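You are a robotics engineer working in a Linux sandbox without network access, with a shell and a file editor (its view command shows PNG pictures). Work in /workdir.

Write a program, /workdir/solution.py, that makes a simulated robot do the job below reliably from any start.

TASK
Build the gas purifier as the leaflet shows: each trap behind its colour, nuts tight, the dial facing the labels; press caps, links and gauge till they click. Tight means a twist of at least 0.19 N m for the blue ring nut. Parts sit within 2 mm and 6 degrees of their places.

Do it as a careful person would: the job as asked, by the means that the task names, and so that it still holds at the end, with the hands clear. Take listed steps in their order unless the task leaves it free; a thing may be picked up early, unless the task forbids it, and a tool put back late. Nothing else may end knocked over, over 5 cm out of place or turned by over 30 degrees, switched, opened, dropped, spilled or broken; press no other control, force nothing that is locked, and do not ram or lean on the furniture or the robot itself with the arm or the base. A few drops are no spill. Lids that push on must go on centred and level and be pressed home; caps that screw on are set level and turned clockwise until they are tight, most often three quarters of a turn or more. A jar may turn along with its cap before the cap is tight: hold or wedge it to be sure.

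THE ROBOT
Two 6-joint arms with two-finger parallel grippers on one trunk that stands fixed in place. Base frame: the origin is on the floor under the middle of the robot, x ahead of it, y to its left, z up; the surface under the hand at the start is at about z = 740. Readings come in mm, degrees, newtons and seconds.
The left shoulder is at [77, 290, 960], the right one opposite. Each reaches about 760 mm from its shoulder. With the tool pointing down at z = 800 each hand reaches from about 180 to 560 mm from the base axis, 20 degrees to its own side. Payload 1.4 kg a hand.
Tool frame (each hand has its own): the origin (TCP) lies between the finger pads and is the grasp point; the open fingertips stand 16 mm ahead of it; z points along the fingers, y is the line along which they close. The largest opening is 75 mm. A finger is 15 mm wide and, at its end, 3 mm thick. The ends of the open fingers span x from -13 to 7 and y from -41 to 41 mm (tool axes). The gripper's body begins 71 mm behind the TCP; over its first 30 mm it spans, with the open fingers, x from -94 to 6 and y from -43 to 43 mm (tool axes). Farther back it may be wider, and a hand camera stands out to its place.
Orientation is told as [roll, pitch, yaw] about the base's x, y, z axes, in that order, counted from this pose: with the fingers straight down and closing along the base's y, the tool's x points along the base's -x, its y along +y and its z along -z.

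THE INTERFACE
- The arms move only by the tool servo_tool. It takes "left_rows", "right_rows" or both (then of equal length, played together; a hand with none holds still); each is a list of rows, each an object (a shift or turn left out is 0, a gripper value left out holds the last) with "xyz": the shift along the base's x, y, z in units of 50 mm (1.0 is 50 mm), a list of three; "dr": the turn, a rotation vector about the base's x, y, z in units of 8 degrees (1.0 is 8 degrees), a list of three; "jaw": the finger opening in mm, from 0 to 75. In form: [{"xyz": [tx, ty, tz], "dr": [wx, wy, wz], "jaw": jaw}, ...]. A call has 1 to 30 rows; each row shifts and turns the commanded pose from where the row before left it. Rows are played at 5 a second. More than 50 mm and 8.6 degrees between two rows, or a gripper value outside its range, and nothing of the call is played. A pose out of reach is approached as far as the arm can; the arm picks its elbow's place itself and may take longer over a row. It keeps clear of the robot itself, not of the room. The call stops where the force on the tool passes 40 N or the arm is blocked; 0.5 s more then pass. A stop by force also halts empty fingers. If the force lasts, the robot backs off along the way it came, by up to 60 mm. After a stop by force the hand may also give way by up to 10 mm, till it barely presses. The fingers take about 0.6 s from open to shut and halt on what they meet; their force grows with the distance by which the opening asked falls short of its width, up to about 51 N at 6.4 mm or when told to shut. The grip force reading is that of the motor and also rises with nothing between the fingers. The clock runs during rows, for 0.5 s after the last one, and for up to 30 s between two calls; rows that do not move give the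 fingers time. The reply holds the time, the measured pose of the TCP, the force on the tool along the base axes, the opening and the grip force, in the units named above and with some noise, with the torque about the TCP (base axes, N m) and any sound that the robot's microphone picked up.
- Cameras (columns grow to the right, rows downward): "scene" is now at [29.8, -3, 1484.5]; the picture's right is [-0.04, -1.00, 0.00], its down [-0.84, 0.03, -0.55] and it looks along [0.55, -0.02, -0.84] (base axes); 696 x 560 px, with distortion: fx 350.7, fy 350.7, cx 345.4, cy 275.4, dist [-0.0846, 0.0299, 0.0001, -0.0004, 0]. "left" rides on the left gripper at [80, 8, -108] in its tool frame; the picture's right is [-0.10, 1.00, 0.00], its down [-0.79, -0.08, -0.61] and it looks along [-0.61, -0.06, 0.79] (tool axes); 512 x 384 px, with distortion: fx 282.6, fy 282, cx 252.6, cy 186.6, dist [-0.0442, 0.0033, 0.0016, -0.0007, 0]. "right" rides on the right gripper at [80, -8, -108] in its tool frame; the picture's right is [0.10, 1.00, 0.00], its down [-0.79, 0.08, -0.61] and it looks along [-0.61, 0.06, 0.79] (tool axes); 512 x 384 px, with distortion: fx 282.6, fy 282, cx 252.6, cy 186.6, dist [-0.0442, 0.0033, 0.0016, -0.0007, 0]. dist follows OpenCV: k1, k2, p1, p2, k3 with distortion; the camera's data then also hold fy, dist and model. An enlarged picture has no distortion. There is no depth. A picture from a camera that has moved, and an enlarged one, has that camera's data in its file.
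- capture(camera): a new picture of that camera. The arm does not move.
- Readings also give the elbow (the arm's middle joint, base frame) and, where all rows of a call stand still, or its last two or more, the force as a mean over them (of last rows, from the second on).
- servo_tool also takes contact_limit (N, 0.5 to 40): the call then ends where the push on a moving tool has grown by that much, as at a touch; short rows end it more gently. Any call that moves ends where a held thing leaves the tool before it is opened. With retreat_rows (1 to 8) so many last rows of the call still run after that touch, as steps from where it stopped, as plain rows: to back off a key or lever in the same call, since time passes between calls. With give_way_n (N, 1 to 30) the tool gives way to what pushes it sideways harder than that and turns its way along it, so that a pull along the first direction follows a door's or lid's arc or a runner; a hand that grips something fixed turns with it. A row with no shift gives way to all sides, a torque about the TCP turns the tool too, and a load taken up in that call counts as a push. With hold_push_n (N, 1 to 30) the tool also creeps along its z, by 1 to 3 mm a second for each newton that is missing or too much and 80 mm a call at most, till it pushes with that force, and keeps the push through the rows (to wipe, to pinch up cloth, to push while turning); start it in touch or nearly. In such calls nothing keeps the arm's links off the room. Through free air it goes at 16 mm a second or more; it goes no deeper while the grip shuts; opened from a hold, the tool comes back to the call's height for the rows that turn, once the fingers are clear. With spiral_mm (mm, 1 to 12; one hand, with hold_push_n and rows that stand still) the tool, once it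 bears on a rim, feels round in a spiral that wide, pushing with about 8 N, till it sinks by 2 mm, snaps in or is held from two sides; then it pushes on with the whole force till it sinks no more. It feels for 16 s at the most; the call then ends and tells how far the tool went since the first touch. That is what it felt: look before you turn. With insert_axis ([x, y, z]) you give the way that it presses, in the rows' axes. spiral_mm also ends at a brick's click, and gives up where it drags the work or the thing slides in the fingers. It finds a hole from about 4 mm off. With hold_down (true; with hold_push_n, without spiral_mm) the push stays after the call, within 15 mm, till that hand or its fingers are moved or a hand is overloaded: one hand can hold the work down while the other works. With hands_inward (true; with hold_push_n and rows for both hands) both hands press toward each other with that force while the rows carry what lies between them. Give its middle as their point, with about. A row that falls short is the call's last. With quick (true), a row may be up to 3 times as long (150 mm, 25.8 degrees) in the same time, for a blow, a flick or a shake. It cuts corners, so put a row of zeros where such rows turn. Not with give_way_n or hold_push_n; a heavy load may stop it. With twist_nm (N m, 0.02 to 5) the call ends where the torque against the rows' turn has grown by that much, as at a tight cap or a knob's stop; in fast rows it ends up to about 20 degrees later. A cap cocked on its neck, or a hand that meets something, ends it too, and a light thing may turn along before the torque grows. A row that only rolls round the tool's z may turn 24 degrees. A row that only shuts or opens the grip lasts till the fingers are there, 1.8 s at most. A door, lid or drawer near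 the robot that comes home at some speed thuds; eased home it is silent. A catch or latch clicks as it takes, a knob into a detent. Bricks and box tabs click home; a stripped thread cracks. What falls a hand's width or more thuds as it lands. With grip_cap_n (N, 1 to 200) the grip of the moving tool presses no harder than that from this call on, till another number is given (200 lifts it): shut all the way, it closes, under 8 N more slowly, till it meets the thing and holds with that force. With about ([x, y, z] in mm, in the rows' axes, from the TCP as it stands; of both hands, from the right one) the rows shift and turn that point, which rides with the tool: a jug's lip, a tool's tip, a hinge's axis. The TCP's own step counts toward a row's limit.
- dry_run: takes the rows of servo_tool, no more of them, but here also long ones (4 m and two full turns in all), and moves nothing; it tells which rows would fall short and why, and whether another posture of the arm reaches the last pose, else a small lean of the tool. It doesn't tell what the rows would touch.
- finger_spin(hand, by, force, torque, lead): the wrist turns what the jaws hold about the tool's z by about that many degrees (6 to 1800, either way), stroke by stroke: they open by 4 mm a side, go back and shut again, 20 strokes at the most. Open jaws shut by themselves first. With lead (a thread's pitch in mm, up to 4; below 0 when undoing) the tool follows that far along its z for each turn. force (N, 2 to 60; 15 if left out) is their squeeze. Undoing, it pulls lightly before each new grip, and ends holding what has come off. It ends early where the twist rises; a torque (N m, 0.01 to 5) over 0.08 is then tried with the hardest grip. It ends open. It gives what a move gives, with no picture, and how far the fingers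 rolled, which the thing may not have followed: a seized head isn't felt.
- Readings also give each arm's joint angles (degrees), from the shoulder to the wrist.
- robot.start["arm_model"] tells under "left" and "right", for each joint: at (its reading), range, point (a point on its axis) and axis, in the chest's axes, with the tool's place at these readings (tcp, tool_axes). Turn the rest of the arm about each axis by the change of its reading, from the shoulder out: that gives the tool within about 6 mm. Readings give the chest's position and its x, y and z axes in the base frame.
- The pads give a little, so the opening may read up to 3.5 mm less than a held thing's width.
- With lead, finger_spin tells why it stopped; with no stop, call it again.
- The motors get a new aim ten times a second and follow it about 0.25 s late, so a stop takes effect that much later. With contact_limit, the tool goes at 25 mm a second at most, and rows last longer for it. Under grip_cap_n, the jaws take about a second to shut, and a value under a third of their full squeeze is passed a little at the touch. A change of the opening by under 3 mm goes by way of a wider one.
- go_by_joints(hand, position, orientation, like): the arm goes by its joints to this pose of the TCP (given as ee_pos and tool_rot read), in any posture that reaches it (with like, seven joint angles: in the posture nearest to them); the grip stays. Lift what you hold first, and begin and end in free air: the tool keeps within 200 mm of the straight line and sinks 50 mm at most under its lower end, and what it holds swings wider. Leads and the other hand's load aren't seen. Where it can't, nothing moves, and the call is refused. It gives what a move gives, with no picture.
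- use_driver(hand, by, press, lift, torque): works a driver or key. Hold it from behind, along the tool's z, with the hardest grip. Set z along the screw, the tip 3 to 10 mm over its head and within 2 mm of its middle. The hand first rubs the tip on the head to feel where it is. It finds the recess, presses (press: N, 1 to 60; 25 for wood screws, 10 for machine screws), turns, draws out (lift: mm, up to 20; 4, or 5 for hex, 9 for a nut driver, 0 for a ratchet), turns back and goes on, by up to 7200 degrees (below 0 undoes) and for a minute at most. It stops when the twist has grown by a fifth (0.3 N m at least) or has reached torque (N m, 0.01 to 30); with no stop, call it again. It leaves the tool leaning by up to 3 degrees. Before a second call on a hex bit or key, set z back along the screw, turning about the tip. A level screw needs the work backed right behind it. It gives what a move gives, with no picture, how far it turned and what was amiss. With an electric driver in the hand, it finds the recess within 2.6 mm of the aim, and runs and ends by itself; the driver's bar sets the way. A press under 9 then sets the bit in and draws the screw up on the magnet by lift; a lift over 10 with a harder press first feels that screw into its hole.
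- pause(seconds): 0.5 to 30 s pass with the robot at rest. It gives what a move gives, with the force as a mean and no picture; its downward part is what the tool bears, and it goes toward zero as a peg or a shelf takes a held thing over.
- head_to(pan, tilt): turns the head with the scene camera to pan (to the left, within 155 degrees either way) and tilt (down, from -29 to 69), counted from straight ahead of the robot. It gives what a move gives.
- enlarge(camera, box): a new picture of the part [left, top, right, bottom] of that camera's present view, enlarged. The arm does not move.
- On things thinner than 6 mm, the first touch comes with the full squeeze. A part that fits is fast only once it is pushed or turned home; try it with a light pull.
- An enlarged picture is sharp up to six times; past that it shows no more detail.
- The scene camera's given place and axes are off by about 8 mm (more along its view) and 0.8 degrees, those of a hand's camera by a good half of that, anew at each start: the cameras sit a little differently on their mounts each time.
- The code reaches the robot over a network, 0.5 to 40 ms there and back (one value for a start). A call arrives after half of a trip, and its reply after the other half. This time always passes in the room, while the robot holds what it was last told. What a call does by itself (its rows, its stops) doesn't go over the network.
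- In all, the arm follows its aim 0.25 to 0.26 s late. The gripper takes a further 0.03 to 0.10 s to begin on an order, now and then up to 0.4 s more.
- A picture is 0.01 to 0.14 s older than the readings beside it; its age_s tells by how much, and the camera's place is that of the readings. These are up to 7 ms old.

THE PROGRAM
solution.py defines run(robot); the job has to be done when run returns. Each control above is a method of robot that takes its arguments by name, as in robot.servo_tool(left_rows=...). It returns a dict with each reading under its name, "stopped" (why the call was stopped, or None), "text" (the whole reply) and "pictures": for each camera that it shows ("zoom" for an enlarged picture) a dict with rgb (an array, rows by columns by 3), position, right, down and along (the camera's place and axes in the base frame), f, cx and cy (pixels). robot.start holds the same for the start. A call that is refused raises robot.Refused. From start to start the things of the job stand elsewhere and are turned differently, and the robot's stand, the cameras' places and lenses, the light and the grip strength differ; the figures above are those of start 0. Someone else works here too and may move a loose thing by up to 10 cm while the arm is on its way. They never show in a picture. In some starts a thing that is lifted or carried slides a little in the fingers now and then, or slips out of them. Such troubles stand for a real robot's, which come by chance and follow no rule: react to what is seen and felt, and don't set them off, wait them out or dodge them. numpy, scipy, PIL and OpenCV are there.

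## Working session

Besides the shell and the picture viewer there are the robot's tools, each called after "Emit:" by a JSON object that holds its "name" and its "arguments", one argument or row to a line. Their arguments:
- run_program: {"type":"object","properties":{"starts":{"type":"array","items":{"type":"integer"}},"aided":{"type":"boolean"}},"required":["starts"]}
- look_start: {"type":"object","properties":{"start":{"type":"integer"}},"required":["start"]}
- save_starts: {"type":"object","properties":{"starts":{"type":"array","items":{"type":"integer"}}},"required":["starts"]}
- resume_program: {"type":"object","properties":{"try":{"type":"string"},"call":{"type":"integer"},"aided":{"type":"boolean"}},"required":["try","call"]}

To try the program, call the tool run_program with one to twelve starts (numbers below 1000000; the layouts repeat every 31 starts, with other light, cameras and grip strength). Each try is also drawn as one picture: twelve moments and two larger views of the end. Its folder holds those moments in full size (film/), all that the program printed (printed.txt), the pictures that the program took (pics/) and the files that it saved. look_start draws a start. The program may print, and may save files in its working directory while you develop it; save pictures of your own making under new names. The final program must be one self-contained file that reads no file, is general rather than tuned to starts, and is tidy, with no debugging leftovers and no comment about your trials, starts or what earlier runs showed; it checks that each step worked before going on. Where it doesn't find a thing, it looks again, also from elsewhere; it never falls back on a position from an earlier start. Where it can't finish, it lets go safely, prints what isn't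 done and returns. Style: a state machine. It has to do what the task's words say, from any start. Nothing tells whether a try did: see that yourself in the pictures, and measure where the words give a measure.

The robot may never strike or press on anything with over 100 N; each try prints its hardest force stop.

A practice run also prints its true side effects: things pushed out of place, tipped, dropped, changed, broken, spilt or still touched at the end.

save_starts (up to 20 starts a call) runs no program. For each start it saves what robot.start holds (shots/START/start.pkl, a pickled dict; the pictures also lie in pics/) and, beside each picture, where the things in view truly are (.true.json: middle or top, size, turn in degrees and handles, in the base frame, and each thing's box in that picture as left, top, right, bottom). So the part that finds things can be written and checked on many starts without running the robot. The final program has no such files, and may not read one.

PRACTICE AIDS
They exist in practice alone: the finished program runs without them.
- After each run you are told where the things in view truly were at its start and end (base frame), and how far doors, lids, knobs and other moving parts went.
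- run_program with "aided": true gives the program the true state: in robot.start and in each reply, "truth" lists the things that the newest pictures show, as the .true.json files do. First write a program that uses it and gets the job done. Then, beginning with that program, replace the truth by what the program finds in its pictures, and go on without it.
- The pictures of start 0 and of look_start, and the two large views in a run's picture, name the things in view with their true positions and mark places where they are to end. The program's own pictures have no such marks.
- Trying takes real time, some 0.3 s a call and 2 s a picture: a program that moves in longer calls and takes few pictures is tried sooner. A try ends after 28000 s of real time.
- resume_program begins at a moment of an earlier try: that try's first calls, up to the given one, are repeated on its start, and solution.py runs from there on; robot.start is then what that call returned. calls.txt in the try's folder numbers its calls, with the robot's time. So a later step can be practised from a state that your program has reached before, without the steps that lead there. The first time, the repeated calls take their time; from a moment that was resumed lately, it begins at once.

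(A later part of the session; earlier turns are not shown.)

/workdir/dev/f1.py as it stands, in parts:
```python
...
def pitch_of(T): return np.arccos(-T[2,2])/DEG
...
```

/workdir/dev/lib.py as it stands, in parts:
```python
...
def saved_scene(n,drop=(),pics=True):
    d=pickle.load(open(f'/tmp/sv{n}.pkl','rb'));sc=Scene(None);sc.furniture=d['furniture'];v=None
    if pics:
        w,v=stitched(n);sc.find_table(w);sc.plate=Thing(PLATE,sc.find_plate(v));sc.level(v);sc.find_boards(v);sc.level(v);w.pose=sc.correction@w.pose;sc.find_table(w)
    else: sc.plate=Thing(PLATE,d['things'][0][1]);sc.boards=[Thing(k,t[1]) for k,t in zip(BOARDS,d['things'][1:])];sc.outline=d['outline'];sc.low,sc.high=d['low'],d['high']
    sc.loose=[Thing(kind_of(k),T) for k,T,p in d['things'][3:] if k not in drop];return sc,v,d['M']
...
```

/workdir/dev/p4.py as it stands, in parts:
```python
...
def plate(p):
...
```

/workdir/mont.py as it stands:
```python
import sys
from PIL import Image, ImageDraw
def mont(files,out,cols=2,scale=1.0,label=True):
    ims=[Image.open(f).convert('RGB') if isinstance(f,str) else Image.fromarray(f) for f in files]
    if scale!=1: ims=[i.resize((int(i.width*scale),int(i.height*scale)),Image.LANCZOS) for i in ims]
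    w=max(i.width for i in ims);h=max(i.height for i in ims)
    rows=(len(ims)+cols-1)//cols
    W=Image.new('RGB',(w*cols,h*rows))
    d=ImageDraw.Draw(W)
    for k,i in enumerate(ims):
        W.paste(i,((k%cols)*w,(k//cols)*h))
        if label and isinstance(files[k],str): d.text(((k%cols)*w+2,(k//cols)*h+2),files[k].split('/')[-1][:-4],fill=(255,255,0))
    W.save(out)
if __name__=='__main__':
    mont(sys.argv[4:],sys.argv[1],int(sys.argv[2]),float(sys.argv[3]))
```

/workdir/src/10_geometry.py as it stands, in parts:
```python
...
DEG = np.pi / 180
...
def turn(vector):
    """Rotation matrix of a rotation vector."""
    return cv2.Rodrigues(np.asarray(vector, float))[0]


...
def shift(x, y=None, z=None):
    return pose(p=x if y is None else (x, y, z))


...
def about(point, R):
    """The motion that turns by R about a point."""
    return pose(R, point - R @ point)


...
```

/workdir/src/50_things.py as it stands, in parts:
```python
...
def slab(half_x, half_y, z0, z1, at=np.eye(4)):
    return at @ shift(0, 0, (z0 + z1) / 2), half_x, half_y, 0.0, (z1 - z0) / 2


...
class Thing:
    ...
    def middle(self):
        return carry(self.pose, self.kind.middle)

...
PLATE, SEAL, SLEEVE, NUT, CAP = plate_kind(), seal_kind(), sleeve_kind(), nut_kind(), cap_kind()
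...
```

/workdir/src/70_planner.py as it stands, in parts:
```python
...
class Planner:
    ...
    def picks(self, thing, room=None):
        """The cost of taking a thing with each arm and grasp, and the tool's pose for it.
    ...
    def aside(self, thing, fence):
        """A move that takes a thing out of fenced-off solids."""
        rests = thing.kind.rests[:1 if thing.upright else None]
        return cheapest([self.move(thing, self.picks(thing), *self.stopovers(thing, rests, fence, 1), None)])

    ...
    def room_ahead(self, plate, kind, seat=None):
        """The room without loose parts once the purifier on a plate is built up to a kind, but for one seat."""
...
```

```bash
cd /workdir; cat dev/lib.py; cat dev/f2.py; cat dev/x_mix.py; ls runs | tail -30; ls runs/047_start269 runs/047_start271; ls sv
```

```text
import glob,pickle,sys,os
os.environ.setdefault('OMP_NUM_THREADS','1');os.environ.setdefault('OPENBLAS_NUM_THREADS','1')
sys.path.insert(0,'/workdir')
from mont import mont
for _f in sorted(glob.glob('/workdir/src/[0-9]*.py')): exec(compile(open(_f).read(),_f,'exec'))
np.set_printoptions(precision=2,suppress=True,linewidth=200)
def draw(view,pts,col=(255,255,0),im=None,k=2):
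    if im is None: im=cv2.resize(view.rgb,None,fx=k,fy=k,interpolation=cv2.INTER_CUBIC)
    if len(pts):
      for u,v in (view.project(pts)+.5)*k-.5:
        if abs(u)<5000 and abs(v)<5000: cv2.circle(im,(int(u*16),int(v*16)),12,col,-1,cv2.LINE_AA,4)
    return im
def load(run): return pickle.load(open(f'/workdir/runs/{run}/data.pkl','rb'))
def adjust(build,par,obs,free,iters=5,width=1.0,prior=1.0):
    """shape bundle adjustment: obs = list of [view,T,info]"""
    p0=dict(par)
    for it in range(iters):
        S=build(par);Ss=[build({**par,k:par[k]+1e-4}) for k in free]
        H=np.eye(len(free))/prior**2;g=np.array([p0[k]-par[k] for k in free])/prior**2;sc=[]
        for o in obs:
            v,T,info=o
            F=align([(v,*visible_edges(v,[(S,T)]))],T[:3,3],info,widths=(1.5*width,width));T=o[1]=F.motion@T;sc.append(F.score)
            eye=carry(inverse(T),v.eye);P,D=S.outline(eye)
            ok=v.shows(carry(T,P))&~S.hides(P,eye)
            for sh,Ts in v.screens: ok&=~sh.hides(carry(inverse(Ts)@T,P),carry(inverse(Ts),v.eye),1.5)
            dP=[(s.outline(eye)[0]-P)[ok]/1e-4@T[:3,:3].T for s in Ss]
            W=carry(T,P[ok]);px,n=v.normals(W,D[ok]@T[:3,:3].T);off,st=v.edges_near(px,n,int(3*width+1))
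            li=st*np.exp(-.5*(off/width)**2);tot=li.sum(1);e=(li*off).sum(1)/(tot+1e-9);w=tot/(tot+.25)/(1.5*width)**2
            loc=carry(inverse(v.pose),W);fl=loc[:,:2]/loc[:,2:]
            sl=(np.c_[n,-(n*fl).sum(1)]*v.f/loc[:,2:])@v.pose[:3,:3].T
            A=np.c_[sl,np.cross(W-T[:3,3],sl)];B=np.array([(d*sl).sum(1) for d in dP]).T
            AA=(A*w[:,None]).T@A+info;AB=(A*w[:,None]).T@B;K=np.linalg.solve(AA,AB)
            H+=(B*w[:,None]).T@B-AB.T@K;g+=B.T@(w*e)-K.T@(A.T@(w*e))
        d=np.linalg.solve(H,g)
        for k,x in zip(free,d): par[k]+=x*1.3
    sd=np.sqrt(np.diag(np.linalg.inv(H)))
    print('score',np.mean(sc).round(3),' '.join(f'{k}={par[k]:.2f}({s:.2f})' for k,s in zip(free,sd)))
def O(p): return type('o',(),p)
def adjust2(build,par,obs,free,iters=5,width=1.0,prior=1.0):
    """obs = list of [[(view,key)..],T,info]; build(par,key)"""
    p0=dict(par)
    for it in range(iters):
        cache={}
        def get(key):
            if key not in cache: cache[key]=(build(par,key),[build({**par,k:par[k]+1e-5},key) for k in free])
            return cache[key]
        H=np.eye(len(free))/prior**2;g=np.array([p0[k]-par[k] for k in free])/prior**2;sc=[]
        for o in obs:
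            vs,T,info=o
            F=align([(v,*visible_edges(v,[(get(k)[0],T)])) for v,k in vs],T[:3,3],info,widths=(1.5*width,width));T=o[1]=F.motion@T;sc.append(F.score)
            A=[];B=[];E=[];Wt=[]
            for v,k in vs:
                S,Ss=get(k);eye=carry(inverse(T),v.eye);P,D=S.outline(eye)
                ok=v.shows(carry(T,P))&~S.hides(P,eye)
                if not ok.any(): continue
                dP=[(s.outline(eye)[0]-P)[ok]/1e-5@T[:3,:3].T for s in Ss]
                W=carry(T,P[ok]);px,n=v.normals(W,D[ok]@T[:3,:3].T);off,st=v.edges_near(px,n,int(3*width+1))
                li=st*np.exp(-.5*(off/width)**2);tot=li.sum(1);E.append((li*off).sum(1)/(tot+1e-9));Wt.append(tot/(tot+.25)/(1.5*width)**2)
                loc=carry(inverse(v.pose),W);fl=loc[:,:2]/loc[:,2:]
                sl=(np.c_[n,-(n*fl).sum(1)]*v.f/loc[:,2:])@v.pose[:3,:3].T
                A.append(np.c_[sl,np.cross(W-T[:3,3],sl)]);B.append(np.array([(d*sl).sum(1) for d in dP]).T)
            A=np.vstack(A);B=np.vstack(B);e=np.concatenate(E);w=np.concatenate(Wt)
            AA=(A*w[:,None]).T@A+info;AB=(A*w[:,None]).T@B;K=np.linalg.solve(AA,AB)
            H+=(B*w[:,None]).T@B-AB.T@K;g+=B.T@(w*e)-K.T@(A.T@(w*e))
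        d=np.linalg.solve(H,g)
        for k,x in zip(free,d): par[k]+=x*1.3
    sd=np.sqrt(np.diag(np.linalg.inv(H)))
    print('score',np.mean(sc).round(3),' '.join(f'{k}={par[k]:.2f}({s:.2f})' for k,s in zip(free,sd)))
def crop(v,P,half=200,k=2):
    c=np.clip(np.median(v.project(P),0)*k,half,v.size*k-half).astype(int)
    return draw(v,P,k=k)[c[1]-half:c[1]+half,c[0]-half:c[0]+half]
def plot(panels,out='/workdir/pics/a.png',cols=3,w=420,h=260):
    ims=[]
    for title,series in panels:
        im=np.full((h,w,3),255,np.uint8);A=np.vstack([np.c_[x,y] for x,y in series]);lo,hi=A.min(0),A.max(0)+1e-9
        for k,(x,y) in enumerate(series):
            p=((np.c_[x,y]-lo)/(hi-lo)*[w-20,-(h-40)]+[10,h-10]).astype(int);c=[(220,0,0),(0,0,220),(0,150,0),(0,0,0),(200,120,0),(160,0,160)][k%6]
            cv2.polylines(im,[p],False,c,1,cv2.LINE_AA)
            for a in p: cv2.circle(im,tuple(map(int,a)),1,c,-1)
        cv2.putText(im,f'{title} x {lo[0]:.2f}..{hi[0]:.2f} y {lo[1]:.2f}..{hi[1]:.2f}',(4,14),0,.42,(0,0,0));im[0]=im[:,0]=0;ims.append(im)
    mont(ims,out,cols)
def views(run):
    out=[]
    for tag,d in pickle.load(open(glob.glob(f'/workdir/runs/{run}*/data.pkl')[0],'rb')):
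        v=View.__new__(View);v.__dict__.update(d);v.free=None;[v.__dict__.pop(k,0) for k in('grain','tensor')];out.append((tag,v))
    return out
import json
def pic(path):
    d=json.load(open(path[:-4]+'.json'));d['rgb']=cv2.imread(path)[...,::-1];return d
def survey_pics(n):
    d=glob.glob(f'/workdir/runs/01[0789]_start{n}')[0]
    return [pic(p) for p in sorted(glob.glob(d+'/pics/*_zoom.png'))]
def truth_of(n): return json.load(open(f'/workdir/shots/{n}/pics/000_scene.true.json'))['things']
def stitched(n,f=1300):
    vs=[View(p) for p in survey_pics(n)];w=vs[0];k=f/w.f;R=w.pose[:3,:3]
    K=np.array([[f,0,(w.centre[0]-58)*k],[0,f,(w.centre[1]-105)*k],[0,0,1]]);size=(int(580*k),int(300*k));out=np.zeros((size[1],size[0],3),np.uint8)
    for v in vs:
        H=K@R.T@v.pose[:3,:3]@np.linalg.inv([[v.f,0,v.centre[0]],[0,v.f,v.centre[1]],[0,0,1]])
        cv2.warpPerspective(v.rgb,H,size,out,cv2.INTER_CUBIC,cv2.BORDER_TRANSPARENT)
    return w,View(dict(rgb=out,f=f,cx=K[0,2],cy=K[1,2],position=w.eye,right=R[:,0],down=R[:,1],along=R[:,2]))
def kind_of(name): return PLATE if 'plate' in name else next((k for k in(CAP,SEAL,SLEEVE,NUT,LINK,GAUGE,*TRAPS) if all(w in name for w in k.name.split())),None)
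def saved_scene(n,drop=(),pics=True):
    d=pickle.load(open(f'/tmp/sv{n}.pkl','rb'));sc=Scene(None);sc.furniture=d['furniture'];v=None
    if pics:
        w,v=stitched(n);sc.find_table(w);sc.plate=Thing(PLATE,sc.find_plate(v));sc.level(v);sc.find_boards(v);sc.level(v);w.pose=sc.correction@w.pose;sc.find_table(w)
    else: sc.plate=Thing(PLATE,d['things'][0][1]);sc.boards=[Thing(k,t[1]) for k,t in zip(BOARDS,d['things'][1:])];sc.outline=d['outline'];sc.low,sc.high=d['low'],d['high']
    sc.loose=[Thing(kind_of(k),T) for k,T,p in d['things'][3:] if k not in drop];return sc,v,d['M']
import json
def cam_of(f):
    j=json.load(open(f));return pose(Rotation.from_matrix(np.c_[j['right'],j['down'],j['along']]).as_matrix(),j['position'])
def snapshot(run,call):
    ids={**{k:v for k,v in globals().items() if isinstance(v,(type,Kind))},**{f'T{i}':k for i,k in enumerate([*TRAPS,*BOARDS])},'link':O(dict(readings={},sounds=[]))}
    class U(pickle.Unpickler):
        def persistent_load(s,k): return ids[k]
    fs=sorted(int(os.path.basename(f)[:-4]) for f in glob.glob(f'/workdir/runs/{run}/s/*'));n=max(f for f in fs if f<=call)
    return U(open(f'/workdir/runs/{run}/s/{n}.pkl','rb')).load()[0]
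def zooms(run):
    cs=[int(l.split()[0]) for l in open(f'/workdir/runs/{run}/calls.txt') if 'enlarge' in l]
    fs=sorted(glob.glob(f'/workdir/runs/{run}/pics/*_zoom.png'),key=lambda f:int(os.path.basename(f).split('_')[0]))
    return dict(zip(cs,fs))
class Replay:
    def __init__(s,run,call): s.z=zooms(run);s.c=call;s.readings={};s.sounds=[]
    def zoom(s,*a): s.c=min(c for c in s.z if c>s.c and cam_of(s.z[c][:-4]+'.json')[2,3]>1400) if s.c+1 not in s.z else s.c+1;return View(pic(s.z[s.c]))
def looks(run): return [int(l.split()[1][1:]) for l in open(f'/workdir/runs/{run}/log.txt') if l.startswith('LOOK')]
def head_at(run,call):
    """builder before the LOOK at or before call, with that LOOK's picture"""
    c=max(x for x in looks(run) if x<=call);b=snapshot(run,c);b.scene.link=Replay(run,c);b.scene.photograph();b.scene.link=Replay(run,c);return b
def call_of(run,n):
    for l in open(f'/workdir/runs/{run}/log.txt'):
        if l[0].isupper() and len(l.split())>1 and l.split()[1][0]=='c' and l.split()[1][1:].isdigit(): c=int(l.split()[1][1:])
        if f'#{n} ' in l or l.rstrip().endswith(f'#{n}'): return c
def dview(run,n):
    d=pickle.load(open(f'/workdir/runs/{run}/d/{n:03d}.pkl','rb'));R=d['pose'][:3,:3]
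    v=View(dict(rgb=cv2.imdecode(d['png'],1),f=d['f'],cx=d['centre'][0],cy=d['centre'][1],position=d['pose'][:3,3],right=R[:,0],down=R[:,1],along=R[:,2]))
    v.screens=[(FINGERS[s],d['tool']@shift(0,s*d['gap']/2,0)) for s in FINGERS];return v,d
def wide_before(run,n):
    """the hand's full picture taken at the same place as d/n"""
    v,d=dview(run,n);z=zooms(run);c=min(k for k in z if k>call_of(run,n));w=View(pic(z[c]));w.pose,w.screens=v.pose,v.screens;return w
from lib import *
from f1 import arms,pitch_of
import time
def one(n):
    sc,_,_=saved_scene(n,pics=False);pl=Planner(sc,arms);t0=time.process_time();out=f'{n} h{pl.hardship(sc.plate.pose,99):.1f}:'
    goal=pl.plate_goal()
    while goal is not None:
        m=pl.drag(goal)
        if not m: out+=' NODRAG';break
        if m.thing.kind is SOCKET: out+=f' DRAG{m.arm.side[0]} {screw_of(goal@inverse(sc.plate.pose),sc.plate.middle)[[0,1,5]]} h{pl.hardship(goal,99):.1f}';sc.plate.pose=goal;break
        out+=' A'+m.thing.kind.name;m.thing.pose=m.goal
    while m:=pl.fetch_early(): out+=' E'+m.thing.kind.name;m.thing.pose=m.goal
    for step in leaflet():
        for job in sorted(step,key=lambda j:-(sc.plate.pose@j.seat)[0,3]):
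            for k in range(5):
                m=pl.fit(job);u=''
                if not m: m=pl.unblock(job);u='U'
                if not m: out+=f' FAIL {job.kind.name}'+str([(t.middle.round().tolist(),float(pl.picks(t)[0].min().round(1))) for t in sc.loose if t.kind is job.kind]);break
                G=m.thing.kind.grasps[m.grasp];u+="RAKE"*m.rakes
                if u or k>1 or m.goal[2,2]<.9 or m.cost>11: out+=f' {u}{m.thing.kind.name[:3]}{m.arm.side[0].upper()}{pitch_of(m.tool):.0f}>{pitch_of(m.goal@G):.0f}'+(f'({m.cost:.0f})' if m.job else '~' if m.goal[2,2]>.99 else '_')
                m.thing.pose=m.goal
                if m.job: sc.loose.remove(m.thing);sc.fitted.append(m.thing);break
    return out+f' {time.process_time()-t0:.0f}s'
if __name__=='__main__':
    import multiprocessing as mp
    with mp.Pool(2) as p:
        for o in p.imap(one,[int(a) for a in sys.argv[1:]] or range(31)): print(o,flush=True)
print=lambda *a,_p=print,**k:_p(*a,**k) if k or not str(a[0]).startswith('Setback') else None
_F={};_N['towers']=0
STOP=lambda b:b.setbacks>7 or not _F['whole'] and b.link.readings['time']>1000
@patch(Planner)
def hardship(old,p,plate,limit):
    if _F.get('at') is not None and norm(plate[:3,3]-_F['at'])<45: return np.inf
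    return old(p,plate,limit)
@patch(Scene)
def room(old,s,*w):
    r=old(s,*w)
    if _N['towers'] and s.plate not in w: r.solids=r.solids+[x for st in leaflet()[2:5] for j in st for x in Thing(j.kind,s.plate.pose@j.seat).solids]
    return r
@patch(Builder)
def preparation(old,b):
    m=old(b);_N['towers']=b.prepared and not _F['whole'];return m
@patch(Builder)
def choose(old,b):
    if not _F:
        c=[t['centre'] for t in b.link.robot.start['truth'] if 'plate' in t['name']] or [[0,0]]
        at=lambda *ps:min(norm(np.subtract(c[0][:2],p)) for p in ps)<3
        _F['whole'],_F['drag']=at((570,39),(501,31)),at((570,39),(451,69))
    if not _F['whole']:
        for job in sum(b.steps[:5],[]): job.done,job.turned=True,20
    if _F['drag'] and 'at' not in _F and all(j.done for j in b.steps[4]):
        _F['at']=b.scene.plate.pose[:3,3].copy();b.prepared=False;b.plate_goal=None;log('FORCED drag')
    r=old(b)
    if _F.get('at') is not None and (b.prepared or b.move and b.move.thing.kind in HANDLES): _F['at']=None
    return r
045_start206
045_start207
045_start209
045_start210
045_start212
045_start215
046_start188
046_start192
046_start197
046_start198
046_start203
046_start207
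046_start208
046_start212
046_start213
046_start219
046_start227
046_start246
047_start249
047_start250
047_start252
047_start255
047_start257
047_start259
047_start262
047_start266
047_start269
047_start271
047_start275
047_start276
runs/047_start269:
calls.txt
film
film.png
pics
printed.txt
solution.py

runs/047_start271:
calls.txt
film
film.png
pics
printed.txt
solution.py
sv0.jpg
sv0.pkl
sv1.jpg
sv1.pkl
sv10.jpg
sv10.pkl
sv11.jpg
sv11.pkl
sv12.jpg
sv12.pkl
sv13.jpg
sv13.pkl
sv14.jpg
sv14.pkl
sv15.jpg
sv15.pkl
sv16.jpg
sv16.pkl
sv17.jpg
sv17.pkl
sv18.jpg
sv18.pkl
sv19.jpg
sv19.pkl
sv2.jpg
sv2.pkl
sv20.jpg
sv20.pkl
sv21.jpg
sv21.pkl
sv22.jpg
sv22.pkl
sv23.jpg
sv23.pkl
sv24.jpg
sv24.pkl
sv25.jpg
sv25.pkl
sv26.jpg
sv26.pkl
sv27.jpg
sv27.pkl
sv28.jpg
sv28.pkl
sv29.jpg
sv29.pkl
sv3.jpg
sv3.pkl
sv30.jpg
sv30.pkl
sv4.jpg
sv4.pkl
sv5.jpg
sv5.pkl
sv6.jpg
sv6.pkl
sv7.jpg
sv7.pkl
sv8.jpg
sv8.pkl
sv9.jpg
sv9.pkl
```

```bash
cd /workdir; cat runs/047_start269/printed.txt; echo ----; cat runs/047_start271/printed.txt; ls /tmp/sv23.pkl; ls runs/047_start269/pics | wc -l; tail -5 runs/047_start269/calls.txt | cut -c1-200; cat dev/m.py; cat dev/f1.py | head -30; (cd dev; time python3 f2.py 23 21)
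```

```text
Setback (carry): the seal sits badly in the fingers
Setback (grasp): the fingers missed the cap
Setback (press): the gauge does not click
Setback (press): the gauge does not click
Setback (press): the gauge does not click
Setback (press): the gauge does not click
Setback (set_down): the gauge does not get down to the table
Setback (set_down): the gauge does not get down to the table
Setback (set_down): the gauge does not get down to the table
Setback (set_down): the gauge does not get down to the table
Setback (set_down): the gauge does not get down to the table
Setback (set_down): the gauge does not get down to the table
Setback (set_down): the gauge does not get down to the table
Setback (set_down): the gauge does not get to its place
Setback (set_down): the gauge does not get to its place
Setback (set_down): the gauge does not get down to the table
Setback (set_down): the gauge does not get to its place
Setback (set_down): the gauge does not get down to the table
Setback (set_down): the gauge does not get to its place
Setback (set_down): the gauge does not get to its place
Setback (set_down): the gauge does not get to its place
Setback (set_down): the gauge does not get down to the table
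Setback (set_down): the gauge does not get down to the table
Setback (set_down): the gauge does not get to its place
Setback (set_down): the gauge does not get to its place
Not done: gauge. Last trouble: the gauge does not get to its place.
----
Setback (grasp): the straight way is out of reach
Setback (grasp): the fingers missed the seal
Setback (grasp): the fingers missed the seal
Setback (grasp): stopped in row 2 (right hand): the held thing left the tool; the commanded pose is now the measured one
Setback (choose): no hand can get at the sleeve
Setback (choose): no hand can get at the sleeve
Setback (choose): no hand can get at the sleeve
Setback (choose): no hand can get at the sleeve
Setback (choose): no hand can get at the sleeve
Setback (choose): no hand can get at the sleeve
Setback (choose): no hand can get at the sleeve
Setback (choose): no hand can get at the sleeve
Setback (choose): no hand can get at the sleeve
Setback (choose): no hand can get at the sleeve
Setback (choose): no hand can get at the sleeve
Setback (choose): no hand can get at the sleeve
Setback (choose): no hand can get at the sleeve
Setback (choose): no hand can get at the sleeve
Setback (choose): no hand can get at the sleeve
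Setback (choose): no hand can get at the sleeve
Setback (choose): no hand can get at the sleeve
Setback (choose): no hand can get at the sleeve
Not done: sleeve, nut, nut, nut, cap, cap, cap, link, link, gauge. Last trouble: no hand can get at the sleeve.
/tmp/sv23.pkl
1938
2358 2688.1 s enlarge
2359 2688.1 s enlarge
2360 2688.1 s enlarge
2361 2688.2 s enlarge
2362 2688.2 s enlarge
import sys,glob,os,cv2,numpy as np,json
# m.py run first_pic i j k.. : montage of the i-th.. pictures from first_pic on
d='/workdir/runs/'+sys.argv[1];n=lambda f:int(os.path.basename(f).split('_')[0])
fs=[f for f in sorted(glob.glob(d+'/pics/*zoom.png'),key=n) if n(f)>=int(sys.argv[2]) and json.load(open(f[:-4]+'.json'))['position'][2]<1350]
ims=[]
for i in sys.argv[3:]:
    f=fs[int(i)];im=cv2.resize(cv2.imread(f),(384,288),interpolation=cv2.INTER_AREA);cv2.putText(im,f'{i}:{n(f)}',(4,18),0,.6,(0,255,255),2);ims.append(im)
while len(ims)%4: ims.append(ims[0]*0)
cv2.imwrite('/tmp/a.jpg',np.vstack([np.hstack(ims[i:i+4]) for i in range(0,len(ims),4)]),[1,88])
from lib import *
import time
class FakeArm(Arm):
    mount=pose(Rotation.from_matrix(np.c_[(0,1,0),(-.79,0,-.61),(-.61,0,.79)]).as_matrix(),HAND_EYE)
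    def __init__(s,side): s.side=side;s.sign=1 if side=='left' else -1;s.base=np.eye(4);s.offsets=np.zeros(6)
arms=[FakeArm('left'),FakeArm('right')]
def pitch_of(T): return np.arccos(-T[2,2])/DEG
def report(P):
    plate=Thing(PLATE,P);done=[];out=[]
    def room(extra=()): return Room([slab(2000,2000,0,TABLE)],plate.solids+[s for t in done for s in t.solids]+list(extra))
    def job(kind,at,up,rise):
        s=''
        for a in arms:
            c,T=room().holds(a,kind,P@shift(0,0,up)@at,rise,9);i=c.argmin();s+='--' if not np.isfinite(c[i]) else '%02d'%pitch_of(T[i]);s+='/'
        out.append(s[:-1]);done.append(Thing(kind,P@at))
    for kind,z,up,rise in((SEAL,28,8,30),(TRAPS[1],33,0,35),(SLEEVE,38,0,100),(NUT,28,22,80),(CAP,119,0,30)):
        for xy in SOCKETS:
            n=len(done);own=[t for t in done if norm(t.pose[:2,3]-carry(P,(*xy,0))[:2])<1]
            if kind is not NUT: done[:]=[t for t in done if t not in own]
            job(kind,shift(*xy,z),up,rise)
            if kind is not NUT: done+=own
            else:
                nut=done.pop();best=(0,)
                for a in arms:
                    tools=P@shift(*xy,z)@np.array([spin(EZ,k*5*DEG) for k in range(72)])[:,None]@NUT.grasps
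                    ok=np.isfinite(room().costs(a,tools,66,1))
                    for g in range(ok.shape[1]):
                        r=max(map(len,''.join('x' if v else ' ' for v in np.r_[ok[:,g],ok[:,g]]).split(' ')))
                        best=max(best,(5*(r-1),a.side[0],round(PITCHES[g]/DEG)))
                out[-1]+='(%s)'%''.join(map(str,best));done.append(nut)
23 h3.4: Elink sleL34>58~ sleL62>62~ 23s
21 hinf: Aorange trap Alink Anut DRAGl [-60.  -0.   0.] h3.5 24s
real	0m30.644s
user	0m45.086s
sys	0m2.481s
```

View /workdir/runs/047_start271/film.png

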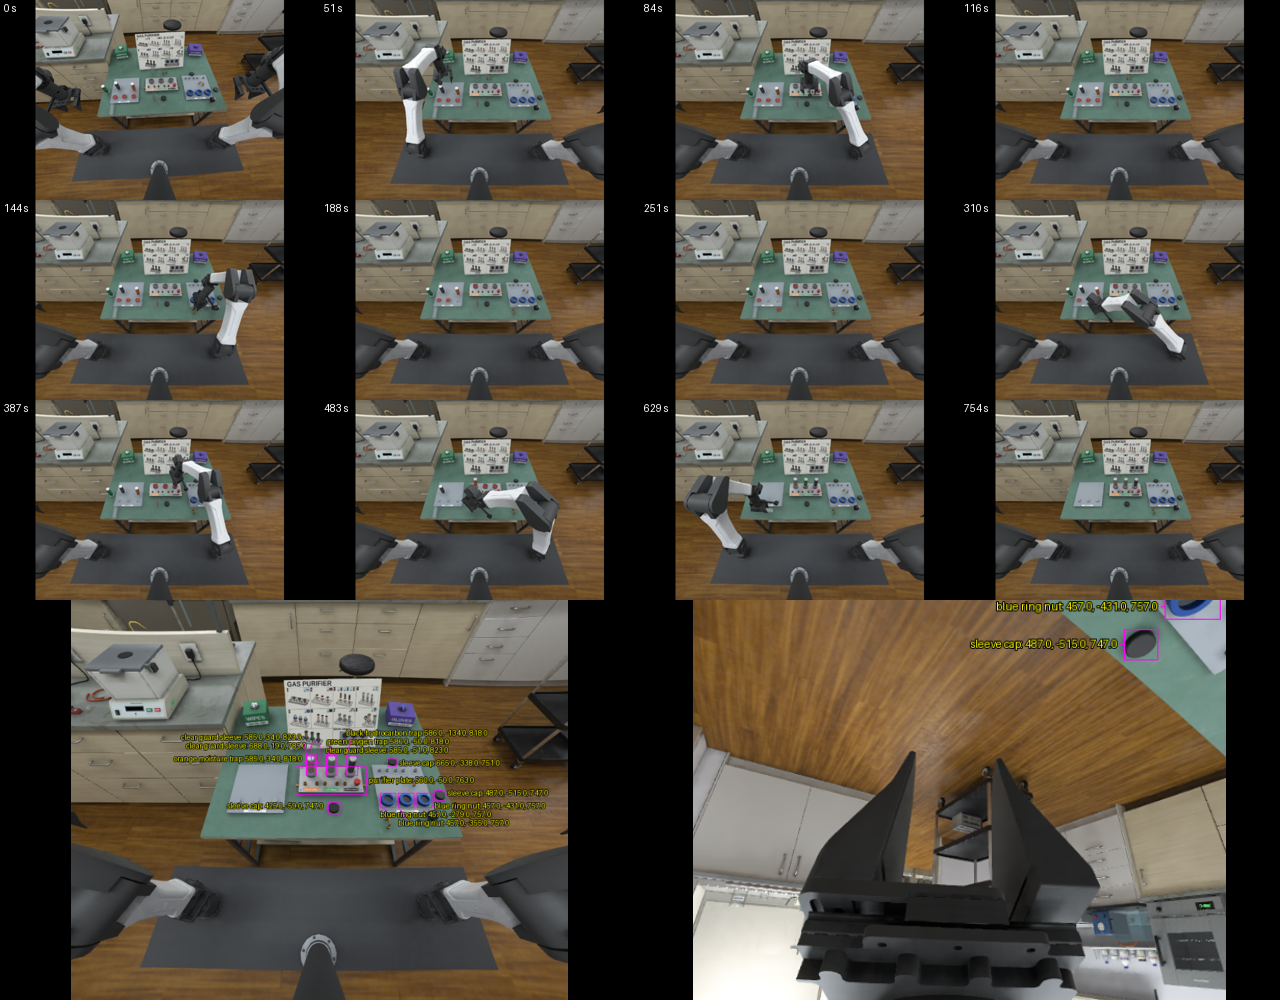

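```bash
cd /workdir/dev; cat > h1.py <<'E'
from lib import *
from f1 import arms,pitch_of
sc,_,_=saved_scene(23,pics=False);pl=Planner(sc,arms)
print(sc.plate.middle,[ (s[0][:3,3].round(),s[1:]) for s in sc.furniture])
rng=np.random.default_rng(0)
for t in sc.loose:
    if t.kind is SLEEVE and t.middle[0]>650:
        for k in range(14):
            for a in arms: a.offsets=rng.normal(0,1,6)*np.radians([.6,.6,.8,2,2,2])*(k>0)
            later=pl.picks(t,pl.room_ahead(sc.plate.pose,t.kind));now=pl.picks(t)
            i=np.unravel_index(later[0].argmin(),later[0].shape)
            j=np.unravel_index(now[0].argmin(),now[0].shape)
            print(t.middle.round(),'now',now[0].min().round(2),(now[0]<np.inf).sum(),round(pitch_of(now[1][j])),'later',later[0].min().round(2),(later[0]<np.inf).sum(),i,round(pitch_of(later[1][i])),pl.aside(t,[slab(175, 105, 0, 150, sc.plate.pose)]) is not None)
E
python3 h1.py; cd ..; sed -n 1,140p src/45_arm.py
```

```text
[564.01 -50.31 762.2 ] [(array([1159., -536.,  890.]), (200, 16.0, 0.0, 150.0)), (array([1123., -504.,  890.]), (200, 16.0, 0.0, 150.0)), (array([1119., -472.,  890.]), (200, 16.0, 0.0, 150.0)), (array([1119., -440.,  890.]), (200, 16.0, 0.0, 150.0)), (array([1119., -408.,  890.]), (200, 16.0, 0.0, 150.0)), (array([1123., -376.,  890.]), (200, 16.0, 0.0, 150.0)), (array([1199., -344.,  890.]), (200, 16.0, 0.0, 150.0)), (array([1059., -312.,  890.]), (200, 16.0, 0.0, 150.0)), (array([ 975., -280.,  890.]), (200, 16.0, 0.0, 150.0)), (array([ 967., -248.,  890.]), (200, 16.0, 0.0, 150.0)), (array([ 967., -216.,  890.]), (200, 16.0, 0.0, 150.0)), (array([ 967., -184.,  890.]), (200, 16.0, 0.0, 150.0)), (array([ 963., -152.,  890.]), (200, 16.0, 0.0, 150.0)), (array([ 963., -120.,  890.]), (200, 16.0, 0.0, 150.0)), (array([963.,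 -88., 890.]), (200, 16.0, 0.0, 150.0)), (array([959., -56., 890.]), (200, 16.0, 0.0, 150.0)), (array([955., -24., 890.]), (200, 16.0, 0.0, 150.0)), (array([955.,   8., 890.]), (200, 16.0, 0.0, 150.0)), (array([955.,  40., 890.]), (200, 16.0, 0.0, 150.0)), (array([955.,  72., 890.]), (200, 16.0, 0.0, 150.0)), (array([955., 104., 890.]), (200, 16.0, 0.0, 150.0)), (array([955., 136., 890.]), (200, 16.0, 0.0, 150.0)), (array([999., 168., 890.]), (200, 16.0, 0.0, 150.0)), (array([1219.,  360.,  890.]), (200, 16.0, 0.0, 150.0)), (array([1219.,  392.,  890.]), (200, 16.0, 0.0, 150.0)), (array([1219.,  424.,  890.]), (200, 16.0, 0.0, 150.0)), (array([1219.,  456.,  890.]), (200, 16.0, 0.0, 150.0))]
[695.  17. 785.] now 2.38 4 54 later 4.52 3 (np.int64(0), np.int64(24)) 70 True
[695.  17. 785.] now 2.25 4 54 later 4.52 3 (np.int64(0), np.int64(24)) 70 True
[695.  17. 785.] now 2.3 4 54 later 4.52 3 (np.int64(0), np.int64(24)) 70 True
[695.  17. 785.] now 2.46 4 54 later 4.5 3 (np.int64(0), np.int64(24)) 70 True
[695.  17. 785.] now 2.41 4 54 later 4.52 3 (np.int64(0), np.int64(24)) 70 True
[695.  17. 785.] now 2.49 4 62 later 4.53 3 (np.int64(0), np.int64(24)) 70 True
[695.  17. 785.] now 2.48 4 62 later 4.51 3 (np.int64(0), np.int64(24)) 70 True
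[695.  17. 785.] now 2.44 4 54 later 4.51 3 (np.int64(0), np.int64(24)) 70 True
[695.  17. 785.] now 2.24 4 54 later 4.53 3 (np.int64(0), np.int64(24)) 70 True
[695.  17. 785.] now 2.31 4 54 later 4.52 3 (np.int64(0), np.int64(24)) 70 True
[695.  17. 785.] now 2.38 4 54 later 4.52 3 (np.int64(0), np.int64(24)) 70 True
[695.  17. 785.] now 2.38 4 54 later 4.54 3 (np.int64(0), np.int64(24)) 70 True
[695.  17. 785.] now 2.19 4 54 later 4.51 3 (np.int64(0), np.int64(24)) 70 True
[695.  17. 785.] now 2.26 4 54 later 4.53 3 (np.int64(0), np.int64(24)) 70 True

# ---------------------------------------------------------------- moving an arm

class Setback(Exception):
    """A step did not work; the state machine looks again and goes on from what it finds."""


class Link:
    """The line to the robot: keeps the newest readings and the sounds heard."""

    def __init__(self, robot):
        self.robot, self.readings, self.sounds = robot, dict(robot.start), []

    def call(self, name, **arguments):
        try:
            reply = getattr(self.robot, name)(**arguments)
        except self.robot.Refused as refusal:
            raise Setback(f"{name} was refused: {refusal}") from None
        self.readings.update(reply)
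        self.sounds += [line for line in reply["text"].splitlines() if line.startswith("heard")]
        return reply

    def zoom(self, camera, wide, points, most):
        """An enlarged picture that shows the points; wide tells where they lie in the camera's full view."""
        lens = self.robot.start["pictures"][camera]
        size = np.array(lens["rgb"].shape[1::-1])
        local = carry(inverse(wide), points)
        flat = np.clip(local[:, :2] / np.maximum(local[:, 2:], 1), -1.3, 1.3)
        r2 = np.sum(flat ** 2, 1, keepdims=True)
        pixels = (lens["cx"], lens["cy"]) + lens["f"] * flat * (1 + lens["dist"][0] * r2 + lens["dist"][1] * r2 ** 2)
        half = size / 2 * np.clip((np.ptp(pixels, axis=0) / size).max(), 1 / most, 1)
        middle = np.clip((pixels.min(0) + pixels.max(0)) / 2, half, size - half)
        box = np.round(np.r_[middle - half, middle + half]).astype(int).tolist()
        return View(self.call("enlarge", camera=camera, box=box)["pictures"]["zoom"])


class Arm:
    """An arm with a running estimate of where its hand and camera truly are, and of its joints' friction."""

    def __init__(self, link, side):
        self.link, self.side, self.sign = link, side, 1 if side == "left" else -1
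        self.given_mount = inverse(self.read_pose) @ View(link.robot.start["pictures"][side]).given
        self.aim, self.jaw = None, WIDEST
        self.home = np.radians([62 * self.sign, -12, 0, 80, 0, 0])
        self.forget()

    def forget(self):
        """Goes back to the readings as they are, with their full doubt."""
        self.base, self.offsets, self.mount, self.fixed_at = np.eye(4), np.zeros(6), self.given_mount, self.q
        self.doubt = np.diag(np.r_[12, 12, 4, np.radians([0.2, 0.2, 1, 1.2, 1.2, 1.2, 3, 3, 3]),
                                   6, 6, 6, np.radians([0.5, 0.5, 0.5])] ** 2)

    def reading(self, name):
        return np.array(self.link.readings[f"{self.side}_{name}"], float)

    @property
    def read_pose(self):
        R = Rotation.from_euler("xyz", self.reading("tool_rot"), degrees=True).as_matrix()
        return pose(R @ FINGERS_DOWN, self.reading("ee_pos"))

    @property
    def q(self):
        return solve(self.sign, self.read_pose)

    @property
    def gap(self):
        return float(self.reading("finger_gap"))

    @property
    def tool(self):
        return self.tool_at(self.q)

    @property
    def root(self):
        return carry(self.base, (60, 300 * self.sign, 960))

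    def tool_at(self, q):
        return self.base @ chain(self.sign, q + self.offsets)[2]

    def joints_for(self, T):
        return solve(self.sign, inverse(self.base) @ T) - self.offsets

    def jacobian(self, q, point):
        axes, points, _ = chain(self.sign, q + self.offsets)
        axes, points = axes @ self.base[:3, :3].T, carry(self.base, points)
        return np.c_[np.cross(axes, point - points), axes].T

    def balls(self, q, gap, held=np.zeros((0, 3))):
        """Balls (x, y, z, radius) round the hand, what it holds, the wrist and the forearm, for many postures."""
        axes, points, T = chain(self.sign, q + self.offsets)
        hand = np.vstack([HAND_BALLS, np.c_[held, np.zeros((len(held), 2))]])
        opened = hand[:, 4:] * (np.asarray(gap)[..., None] / 2 * T[..., :3, 1])[..., None, :]
        side, up = axes[..., 3, :], axes[..., 4, :]
        motor = points[..., 4:5, :] + MOTOR_BALLS[:, :3] @ np.stack([np.cross(side, up), side, up], -2)
        shares = np.array([[0, 0.5, 0.5], [0, 1, 0], [0.2, 0.8, 0], [0.4, 0.6, 0], [0.7, 0.3, 0]])
        centres = np.concatenate([carry_all(T, hand[:, :3]) + opened, motor, shares @ points[..., 2:5, :]], -2)
        return np.insert(carry(self.base, centres), 3, np.r_[hand[:, 3], MOTOR_BALLS[:, 3], 42, 42, 45, 50, 50], -1)

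    def screens(self, whole=True):
        """The solids of the hand, and of the whole arm, as they may hide things from a camera."""
        T = self.tool
        bodies = [(FINGERS[side], T @ shift(0, side * self.gap / 2, 0)) for side in FINGERS]
        limbs = Shape()
        if not whole:
            limbs.hulls = BODY.hulls[:1]
            return bodies + [(limbs, T)]
        axes, points, _ = chain(self.sign, self.q + self.offsets)
        limbs.tube(points[4], points[4] + 95 * axes[4], 38)
        for a, b in zip(points[1:4], points[2:5]):
            limbs.tube(a - 30 * unit(b - a), b + 30 * unit(b - a), 45)
        return bodies + [(BODY, T), (limbs, self.base)]

    # ---- seeing

    def look(self, points=None, most=3.0):
        """A picture of the hand's camera: its full view, or enlarged round the given points."""
        camera = self.tool @ self.mount
        if points is None:
            points, most = carry(camera, [EZ]), 1
        view = self.link.zoom(self.side, camera, points, most)
        view.pose, view.screens = camera, self.screens(whole=False)
        return view

    def sees(self, tools, points):
        """The share of the points that lie in the camera's view at each tool pose."""
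        local = carry_all(np.linalg.inv(tools @ self.mount), points)
        return (np.abs(local[..., :2]) < (0.88, 0.65) * local[..., 2:]).all(-1).mean(-1)

    def absorb(self, rates, view, points, tangents, least):
        """Fits edges of known place and corrects the estimate; rates tells how it moves the camera."""
        expected = rates @ self.doubt @ rates.T + np.linalg.inv(belief(0.1, 0.03))
        prior = np.linalg.inv(expected)
        fit = seek([(view, points, tangents)], view.eye, prior)
        if fit.score < least or fit.count < 60:
            return False
        gain = self.doubt @ rates.T @ prior
        self.doubt = self.doubt - gain @ (expected - np.linalg.inv(fit.information)) @ gain.T
        return gain, inverse(fit.motion) @ view.pose

    def correct(self, step):
```

```bash
cd /workdir/dev; cat > h1.py <<'E'
from lib import *
from f1 import arms,pitch_of
sc,_,_=saved_scene(23,pics=False);pl=Planner(sc,arms)
for t in sc.loose:
    if t.kind is SLEEVE and t.middle[0]>650:
        T0=t.pose
        for T in [shift(dx,0,0)@T0 for dx in (8,4,0,-3,-6,-10,-14)]+[t.reversed]+[about(t.middle,turn(np.array(v)*DEG))@T0 for v in ((0,6,0),(0,-6,0),(6,0,0),(-6,0,0))]:
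            t.pose=T
            later=pl.picks(t,pl.room_ahead(sc.plate.pose,t.kind));now=pl.picks(t)
            print(t.middle.round(),T[:3,2],'now',now[0].min().round(2),(now[0]<np.inf).sum(),'later',later[0].min().round(2),(later[0]<np.inf).sum())
E
python3 h1.py; cd ..; sed -n 140,332p src/45_arm.py
```

```text
[703.  17. 785.] [-0. -0.  1.] now 2.85 4 later 3.32 3
[699.  17. 785.] [-0. -0.  1.] now 2.53 4 later 3.72 3
[695.  17. 785.] [-0. -0.  1.] now 2.38 4 later 4.52 3
[692.  17. 785.] [-0. -0.  1.] now 2.17 5 later 4.95 1
[689.  17. 785.] [-0. -0.  1.] now 2.12 5 later 5.16 2
[685.  17. 785.] [-0. -0.  1.] now 1.94 5 later 5.43 3
[681.  17. 785.] [-0. -0.  1.] now 1.85 6 later 5.5 1
[695.  17. 785.] [ 0.  0. -1.] now inf 0 later inf 0
[695.  17. 785.] [ 0.1  -0.    0.99] now 3.07 4 later 4.95 3
[695.  17. 785.] [-0.1  -0.    0.99] now 2.15 4 later 5.43 1
[695.  17. 785.] [-0.   -0.1   0.99] now 2.67 5 later 4.87 2
[695.  17. 785.] [-0.    0.1   0.99] now 2.58 3 later 4.81 1
    def correct(self, step):
        self.base = screw(step[:6], self.root) @ self.base
        self.offsets = self.offsets + step[6:12]
        self.mount = screw(step[12:], self.mount[:3, 3]) @ self.mount

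    def find_fingers(self):
        """Learns how the camera sits on the hand from where it sees the fingers."""
        view = self.look()
        view.pose = self.mount
        points = np.vstack([FINGERS[side].points + side * self.gap / 2 * EY for side in FINGERS])
        tangents = np.vstack([finger.tangents for finger in FINGERS.values()])
        seen = view.shows(points)
        found = self.absorb(np.eye(18)[12:], view, points[seen], tangents[seen], 0.4)
        if found:
            self.correct(found[0] @ screw_of(found[1] @ inverse(self.mount), view.eye))
        return bool(found)

    def fix(self, landmarks, others=(), least=0.33):
        """Learns where the hand truly is from a picture of landmarks; returns that picture or None."""
        q, view = self.q, self.look()
        drift = np.r_[0.7, 0.7, 0.7, np.radians([0, 0, 0, 0.2, 0.08, 0.08, 0.2, 0.2, 0.2]), np.zeros(6)]
        self.doubt = self.doubt + np.diag(drift ** 2) * np.clip(norm(q - self.fixed_at) / (40 * DEG), 0.15, 1)
        self.fixed_at = q
        rates = np.c_[np.eye(6), self.jacobian(q, view.eye), np.kron(np.eye(2), self.tool[:3, :3])]
        rates[:3, 3:6] = np.cross(np.eye(3), view.eye - self.root).T
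        found = self.absorb(rates, view, *visible_edges(view, landmarks, others), least)
        if not found:
            return None
        for _ in range(3):
            self.correct(found[0] @ screw_of(found[1] @ inverse(view.pose), view.eye))
            view.pose = self.tool @ self.mount
        view.screens = self.screens(whole=False)
        return view

    # ---- moving

    def take_aim(self):
        """Sets the commanded pose to where the hand is, so that it is known again."""
        self.aim = self.read_pose
        with suppress(Setback):
            self.link.call("go_by_joints", hand=self.side, position=self.reading("ee_pos").tolist(),
                           orientation=self.reading("tool_rot").tolist())

    def play(self, commands, jaw=None, rest=0, **options):
        """Sends joint commands as rows, then sets the opening and waits so many rows."""
        rows = []
        for T in chain(self.sign, np.clip(commands, LOWEST - DEG, HIGHEST))[2] if len(commands) else ():
            step = screw_of(T @ inverse(self.aim), self.aim[:3, 3]) / np.repeat([50, 8 * DEG], 3)
            count = int(max(norm(step[:3]), norm(step[3:])) / 0.98) + 1
            rows += [{"xyz": (step[:3] / count).tolist(), "dr": (step[3:] / count).tolist()}] * count
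            self.aim = T
        if jaw is not None:
            self.jaw = float(np.clip(jaw, 0, WIDEST))
            rows.append({"jaw": self.jaw})
        rows += [{}] * rest
        for first in range(0, len(rows), 30):
            reply = self.link.call("servo_tool", **{f"{self.side}_rows": rows[first:first + 30]}, **options)
            if reply["stopped"] or len(commands) and "out of reach" in reply["text"]:
                self.aim = None
                raise Setback(reply["stopped"] or "a pose is out of reach")

    def expect(self, q):
        """Makes sure that the wrist has got to its place: what holds the arm back shows in no force."""
        for rest in (0, 1):
            self.play((), rest=rest)
            if norm(np.subtract(*chain(self.sign, [self.q, q])[1][:, 3])) < 18:
                return
        raise Setback(f"the {self.side} arm is held back")

    def follow(self, path, loads=None, jaw=None, rest=0):
        """Moves through joint angles, one set a row, leading each joint by its friction and its load."""
        if self.aim is None:
            self.take_aim()
        previous = self.q
        lag = solve(self.sign, self.aim) - previous
        lead = np.clip(lag, -FRICTION, FRICTION)
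        strain, commands = lag - lead, []
        for i, q in enumerate(path):
            lead = np.clip(lead + 3 * (q - previous), -FRICTION, FRICTION)
            share = min((i + 1) / min(len(path), 4), 1)
            commands.append(q + lead + (1 - share) * strain + share * (0 if loads is None else loads[i]))
            previous = q
        self.play(np.array(commands), jaw, rest)

    def line(self, T, speed, begin=None):
        """Joint angles along the straight way to a tool pose, at about so many mm a row."""
        begin = self.tool if begin is None else begin
        step = screw_of(T @ inverse(begin), begin[:3, 3])
        count = int(max(norm(step[:3]), 250 * norm(step[3:])) / speed) + 1
        shares = np.arange(1, count + 1) / count
        if speed > 8:
            shares = np.r_[shares[:-1], 1 - 0.3 / count, 1]
        return self.joints_for(np.array([screw(share * step, begin[:3, 3]) @ begin for share in shares]))

    def glide(self, T, speed=15.0, **how):
        """Moves the tool straight to a pose."""
        path = self.line(T, speed)
        if leeway(path).min() < min(leeway(self.q), 0) - 1.5 * DEG:
            raise Setback("the straight way is out of reach")
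        self.follow(path, **how)
        self.expect(path[-1])

    def sweep(self, corners, pace=1.0):
        """Moves through joint angles at travelling speed, easing in and out."""
        corners = np.vstack([self.q, corners])
        fine = np.vstack([np.linspace(a, b, 12, endpoint=False) for a, b in zip(corners, corners[1:])] + [corners[-1]])
        T = self.tool_at(fine)
        rows = np.maximum(norm(np.diff(T[:, :3, 3], axis=0), axis=1) / 46,
                          norm(np.diff(T[:, :3, :3], axis=0), axis=(1, 2)) / np.sqrt(2) / (7.2 * DEG)) / pace
        along = np.r_[0, np.cumsum(rows + 1e-9)]
        count = int(along[-1] + 3)
        speed = np.minimum(np.minimum(np.arange(count) + 0.7, np.arange(count)[::-1] + 0.5) / 2, 1)
        stations = np.cumsum(speed) / speed.sum() * along[-1]
        self.follow(np.array([np.interp(stations, along, joint) for joint in fine.T]).T)
        self.expect(corners[-1])

    def travel(self, room, goal, held=np.zeros((0, 3))):
        """Goes to joint angles over the lowest way that keeps clear of the room."""
        begin = self.q
        ends = self.tool_at(np.array([begin, goal]))[:, :3, 3]
        ways = []
        for level, inward in product(TABLE + np.array([0, 80, 120, 160, 200, 250, 300]), (0, 70)):
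            corners = [raised(q, level - p[2], inward) if level > p[2] else q for q, p in zip((begin, goal), ends)]
            way = np.vstack([np.linspace(a, b, n) for a, b, n in zip([begin] + corners, corners + [goal], (8, 30, 8))])
            free = clearance(self.balls(way, self.gap, held), room.floors + room.solids)
            free -= 10 * np.maximum(min(*leeway(way[[0, -1]]), DEG) - leeway(way), 0) / DEG
            away = norm(self.tool_at(way)[:, None, :2, 3] - ends[:, :2], axis=2)
            lack = np.max(np.minimum((free[[0, -1]] - 3 + 0.2 * away).min(1), 22) - free)
            ways.append((max(lack, 0) + 0.002 * level, free.min() - min(free[0], free[-1], 0), corners))
            if lack <= 0:
                break
        _, spare, corners = min(ways, key=lambda way: way[0])
        if spare < -4:
            raise Setback("no free way for the arm")
        self.sweep(corners + [goal])

    def above(self, T, height):
        """Joint angles for a tool pose that is raised by a height, or for the nearest that the arm can take."""
        q = self.joints_for(shift(0, 0, height) @ T)
        return q if leeway(q) > DEG else np.clip(raised(self.joints_for(T), height), LOWEST + DEG, HIGHEST - DEG)

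    def rise(self, height, ahead=0.0):
        """Goes straight up, or up and away from the trunk."""
        T, shares = self.tool, np.linspace(0, 1, int(max(height, ahead) / 10) + 2)[1:]
        self.follow([self.above(shift(share * ahead, 0, 0) @ T, share * height) for share in shares])

    def park(self, room):
        if norm(self.q - self.home) > 8 * DEG:
            self.travel(room, self.home)

    def run_up(self, T, deeper=0.0, force=0.0, point=(0, 0, 0)):
        """Backs off upward and comes down to a pose, always alike, so that what it misses by repeats."""
        q = self.joints_for(T)
        up = self.joints_for(shift(0, 0, 10) @ T) - q
        sense = np.r_[1, np.sign(up[1:4]), -1, 1]
        back = sense * np.maximum(1.7 * np.abs(up), RUN_UP)
        depths = np.linspace(-10, deeper, int(3.5 + deeper / 3.3) + 1)
        down = self.joints_for(np.array([shift(0, 0, -depth) @ T for depth in depths]))
        way = np.vstack([q + [up + 2 * sense * FRICTION, back + sense * FRICTION, back + sense * FRICTION,
                              (back + up) / 2], down])
        if force:
            way = np.vstack([way, down[-1] + np.outer((0.5, 1), self.loads(down[-1:], -force * EZ, point))])
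        self.play(way - sense * FRICTION, rest=1)

    def loads(self, path, force, point):
        """Joint leads that make a point in the tool's frame push with a force."""
        return [self.jacobian(q, carry(self.tool_at(q), point))[:3].T @ force / STIFFNESS for q in path]

    def open(self, gap):
        self.play((), gap, rest=1)

    def shut(self):
        """Shuts the fingers softly, then hard; the joints' lead is taken off first, lest the hand creep on."""
        self.play([self.q], 0, rest=2, grip_cap_n=10)
        self.play((), 0, rest=1, grip_cap_n=200)

    def lower(self):
        """Goes down till the hand or its load touches something."""
        self.aim = None
        self.link.call("servo_tool", **{f"{self.side}_rows": [{"xyz": [0, 0, -0.2]}] * 30}, contact_limit=6)

    def relax(self):
        """Takes all push off the hand, the joints' lead too, so that it stays where it is when it lets go."""
        if self.aim is None:
            self.take_aim()
        self.play(np.linspace(solve(self.sign, self.aim), self.q, 4)[1:], rest=1)

    def widest(self, room, least):
        """The widest opening, of a few from the least on, with which the hand can rise and keep well clear."""
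        gaps, q = np.minimum(least + np.arange(0, 20, 3), WIDEST), [self.above(self.tool, z) for z in (0, 20, 40)]
        free = clearance(self.balls(np.repeat(np.array(q)[:, None], len(gaps), 1), gaps), room.solids).min(0)
        return gaps[free > min(free[0], 7) - 0.5].max()
```

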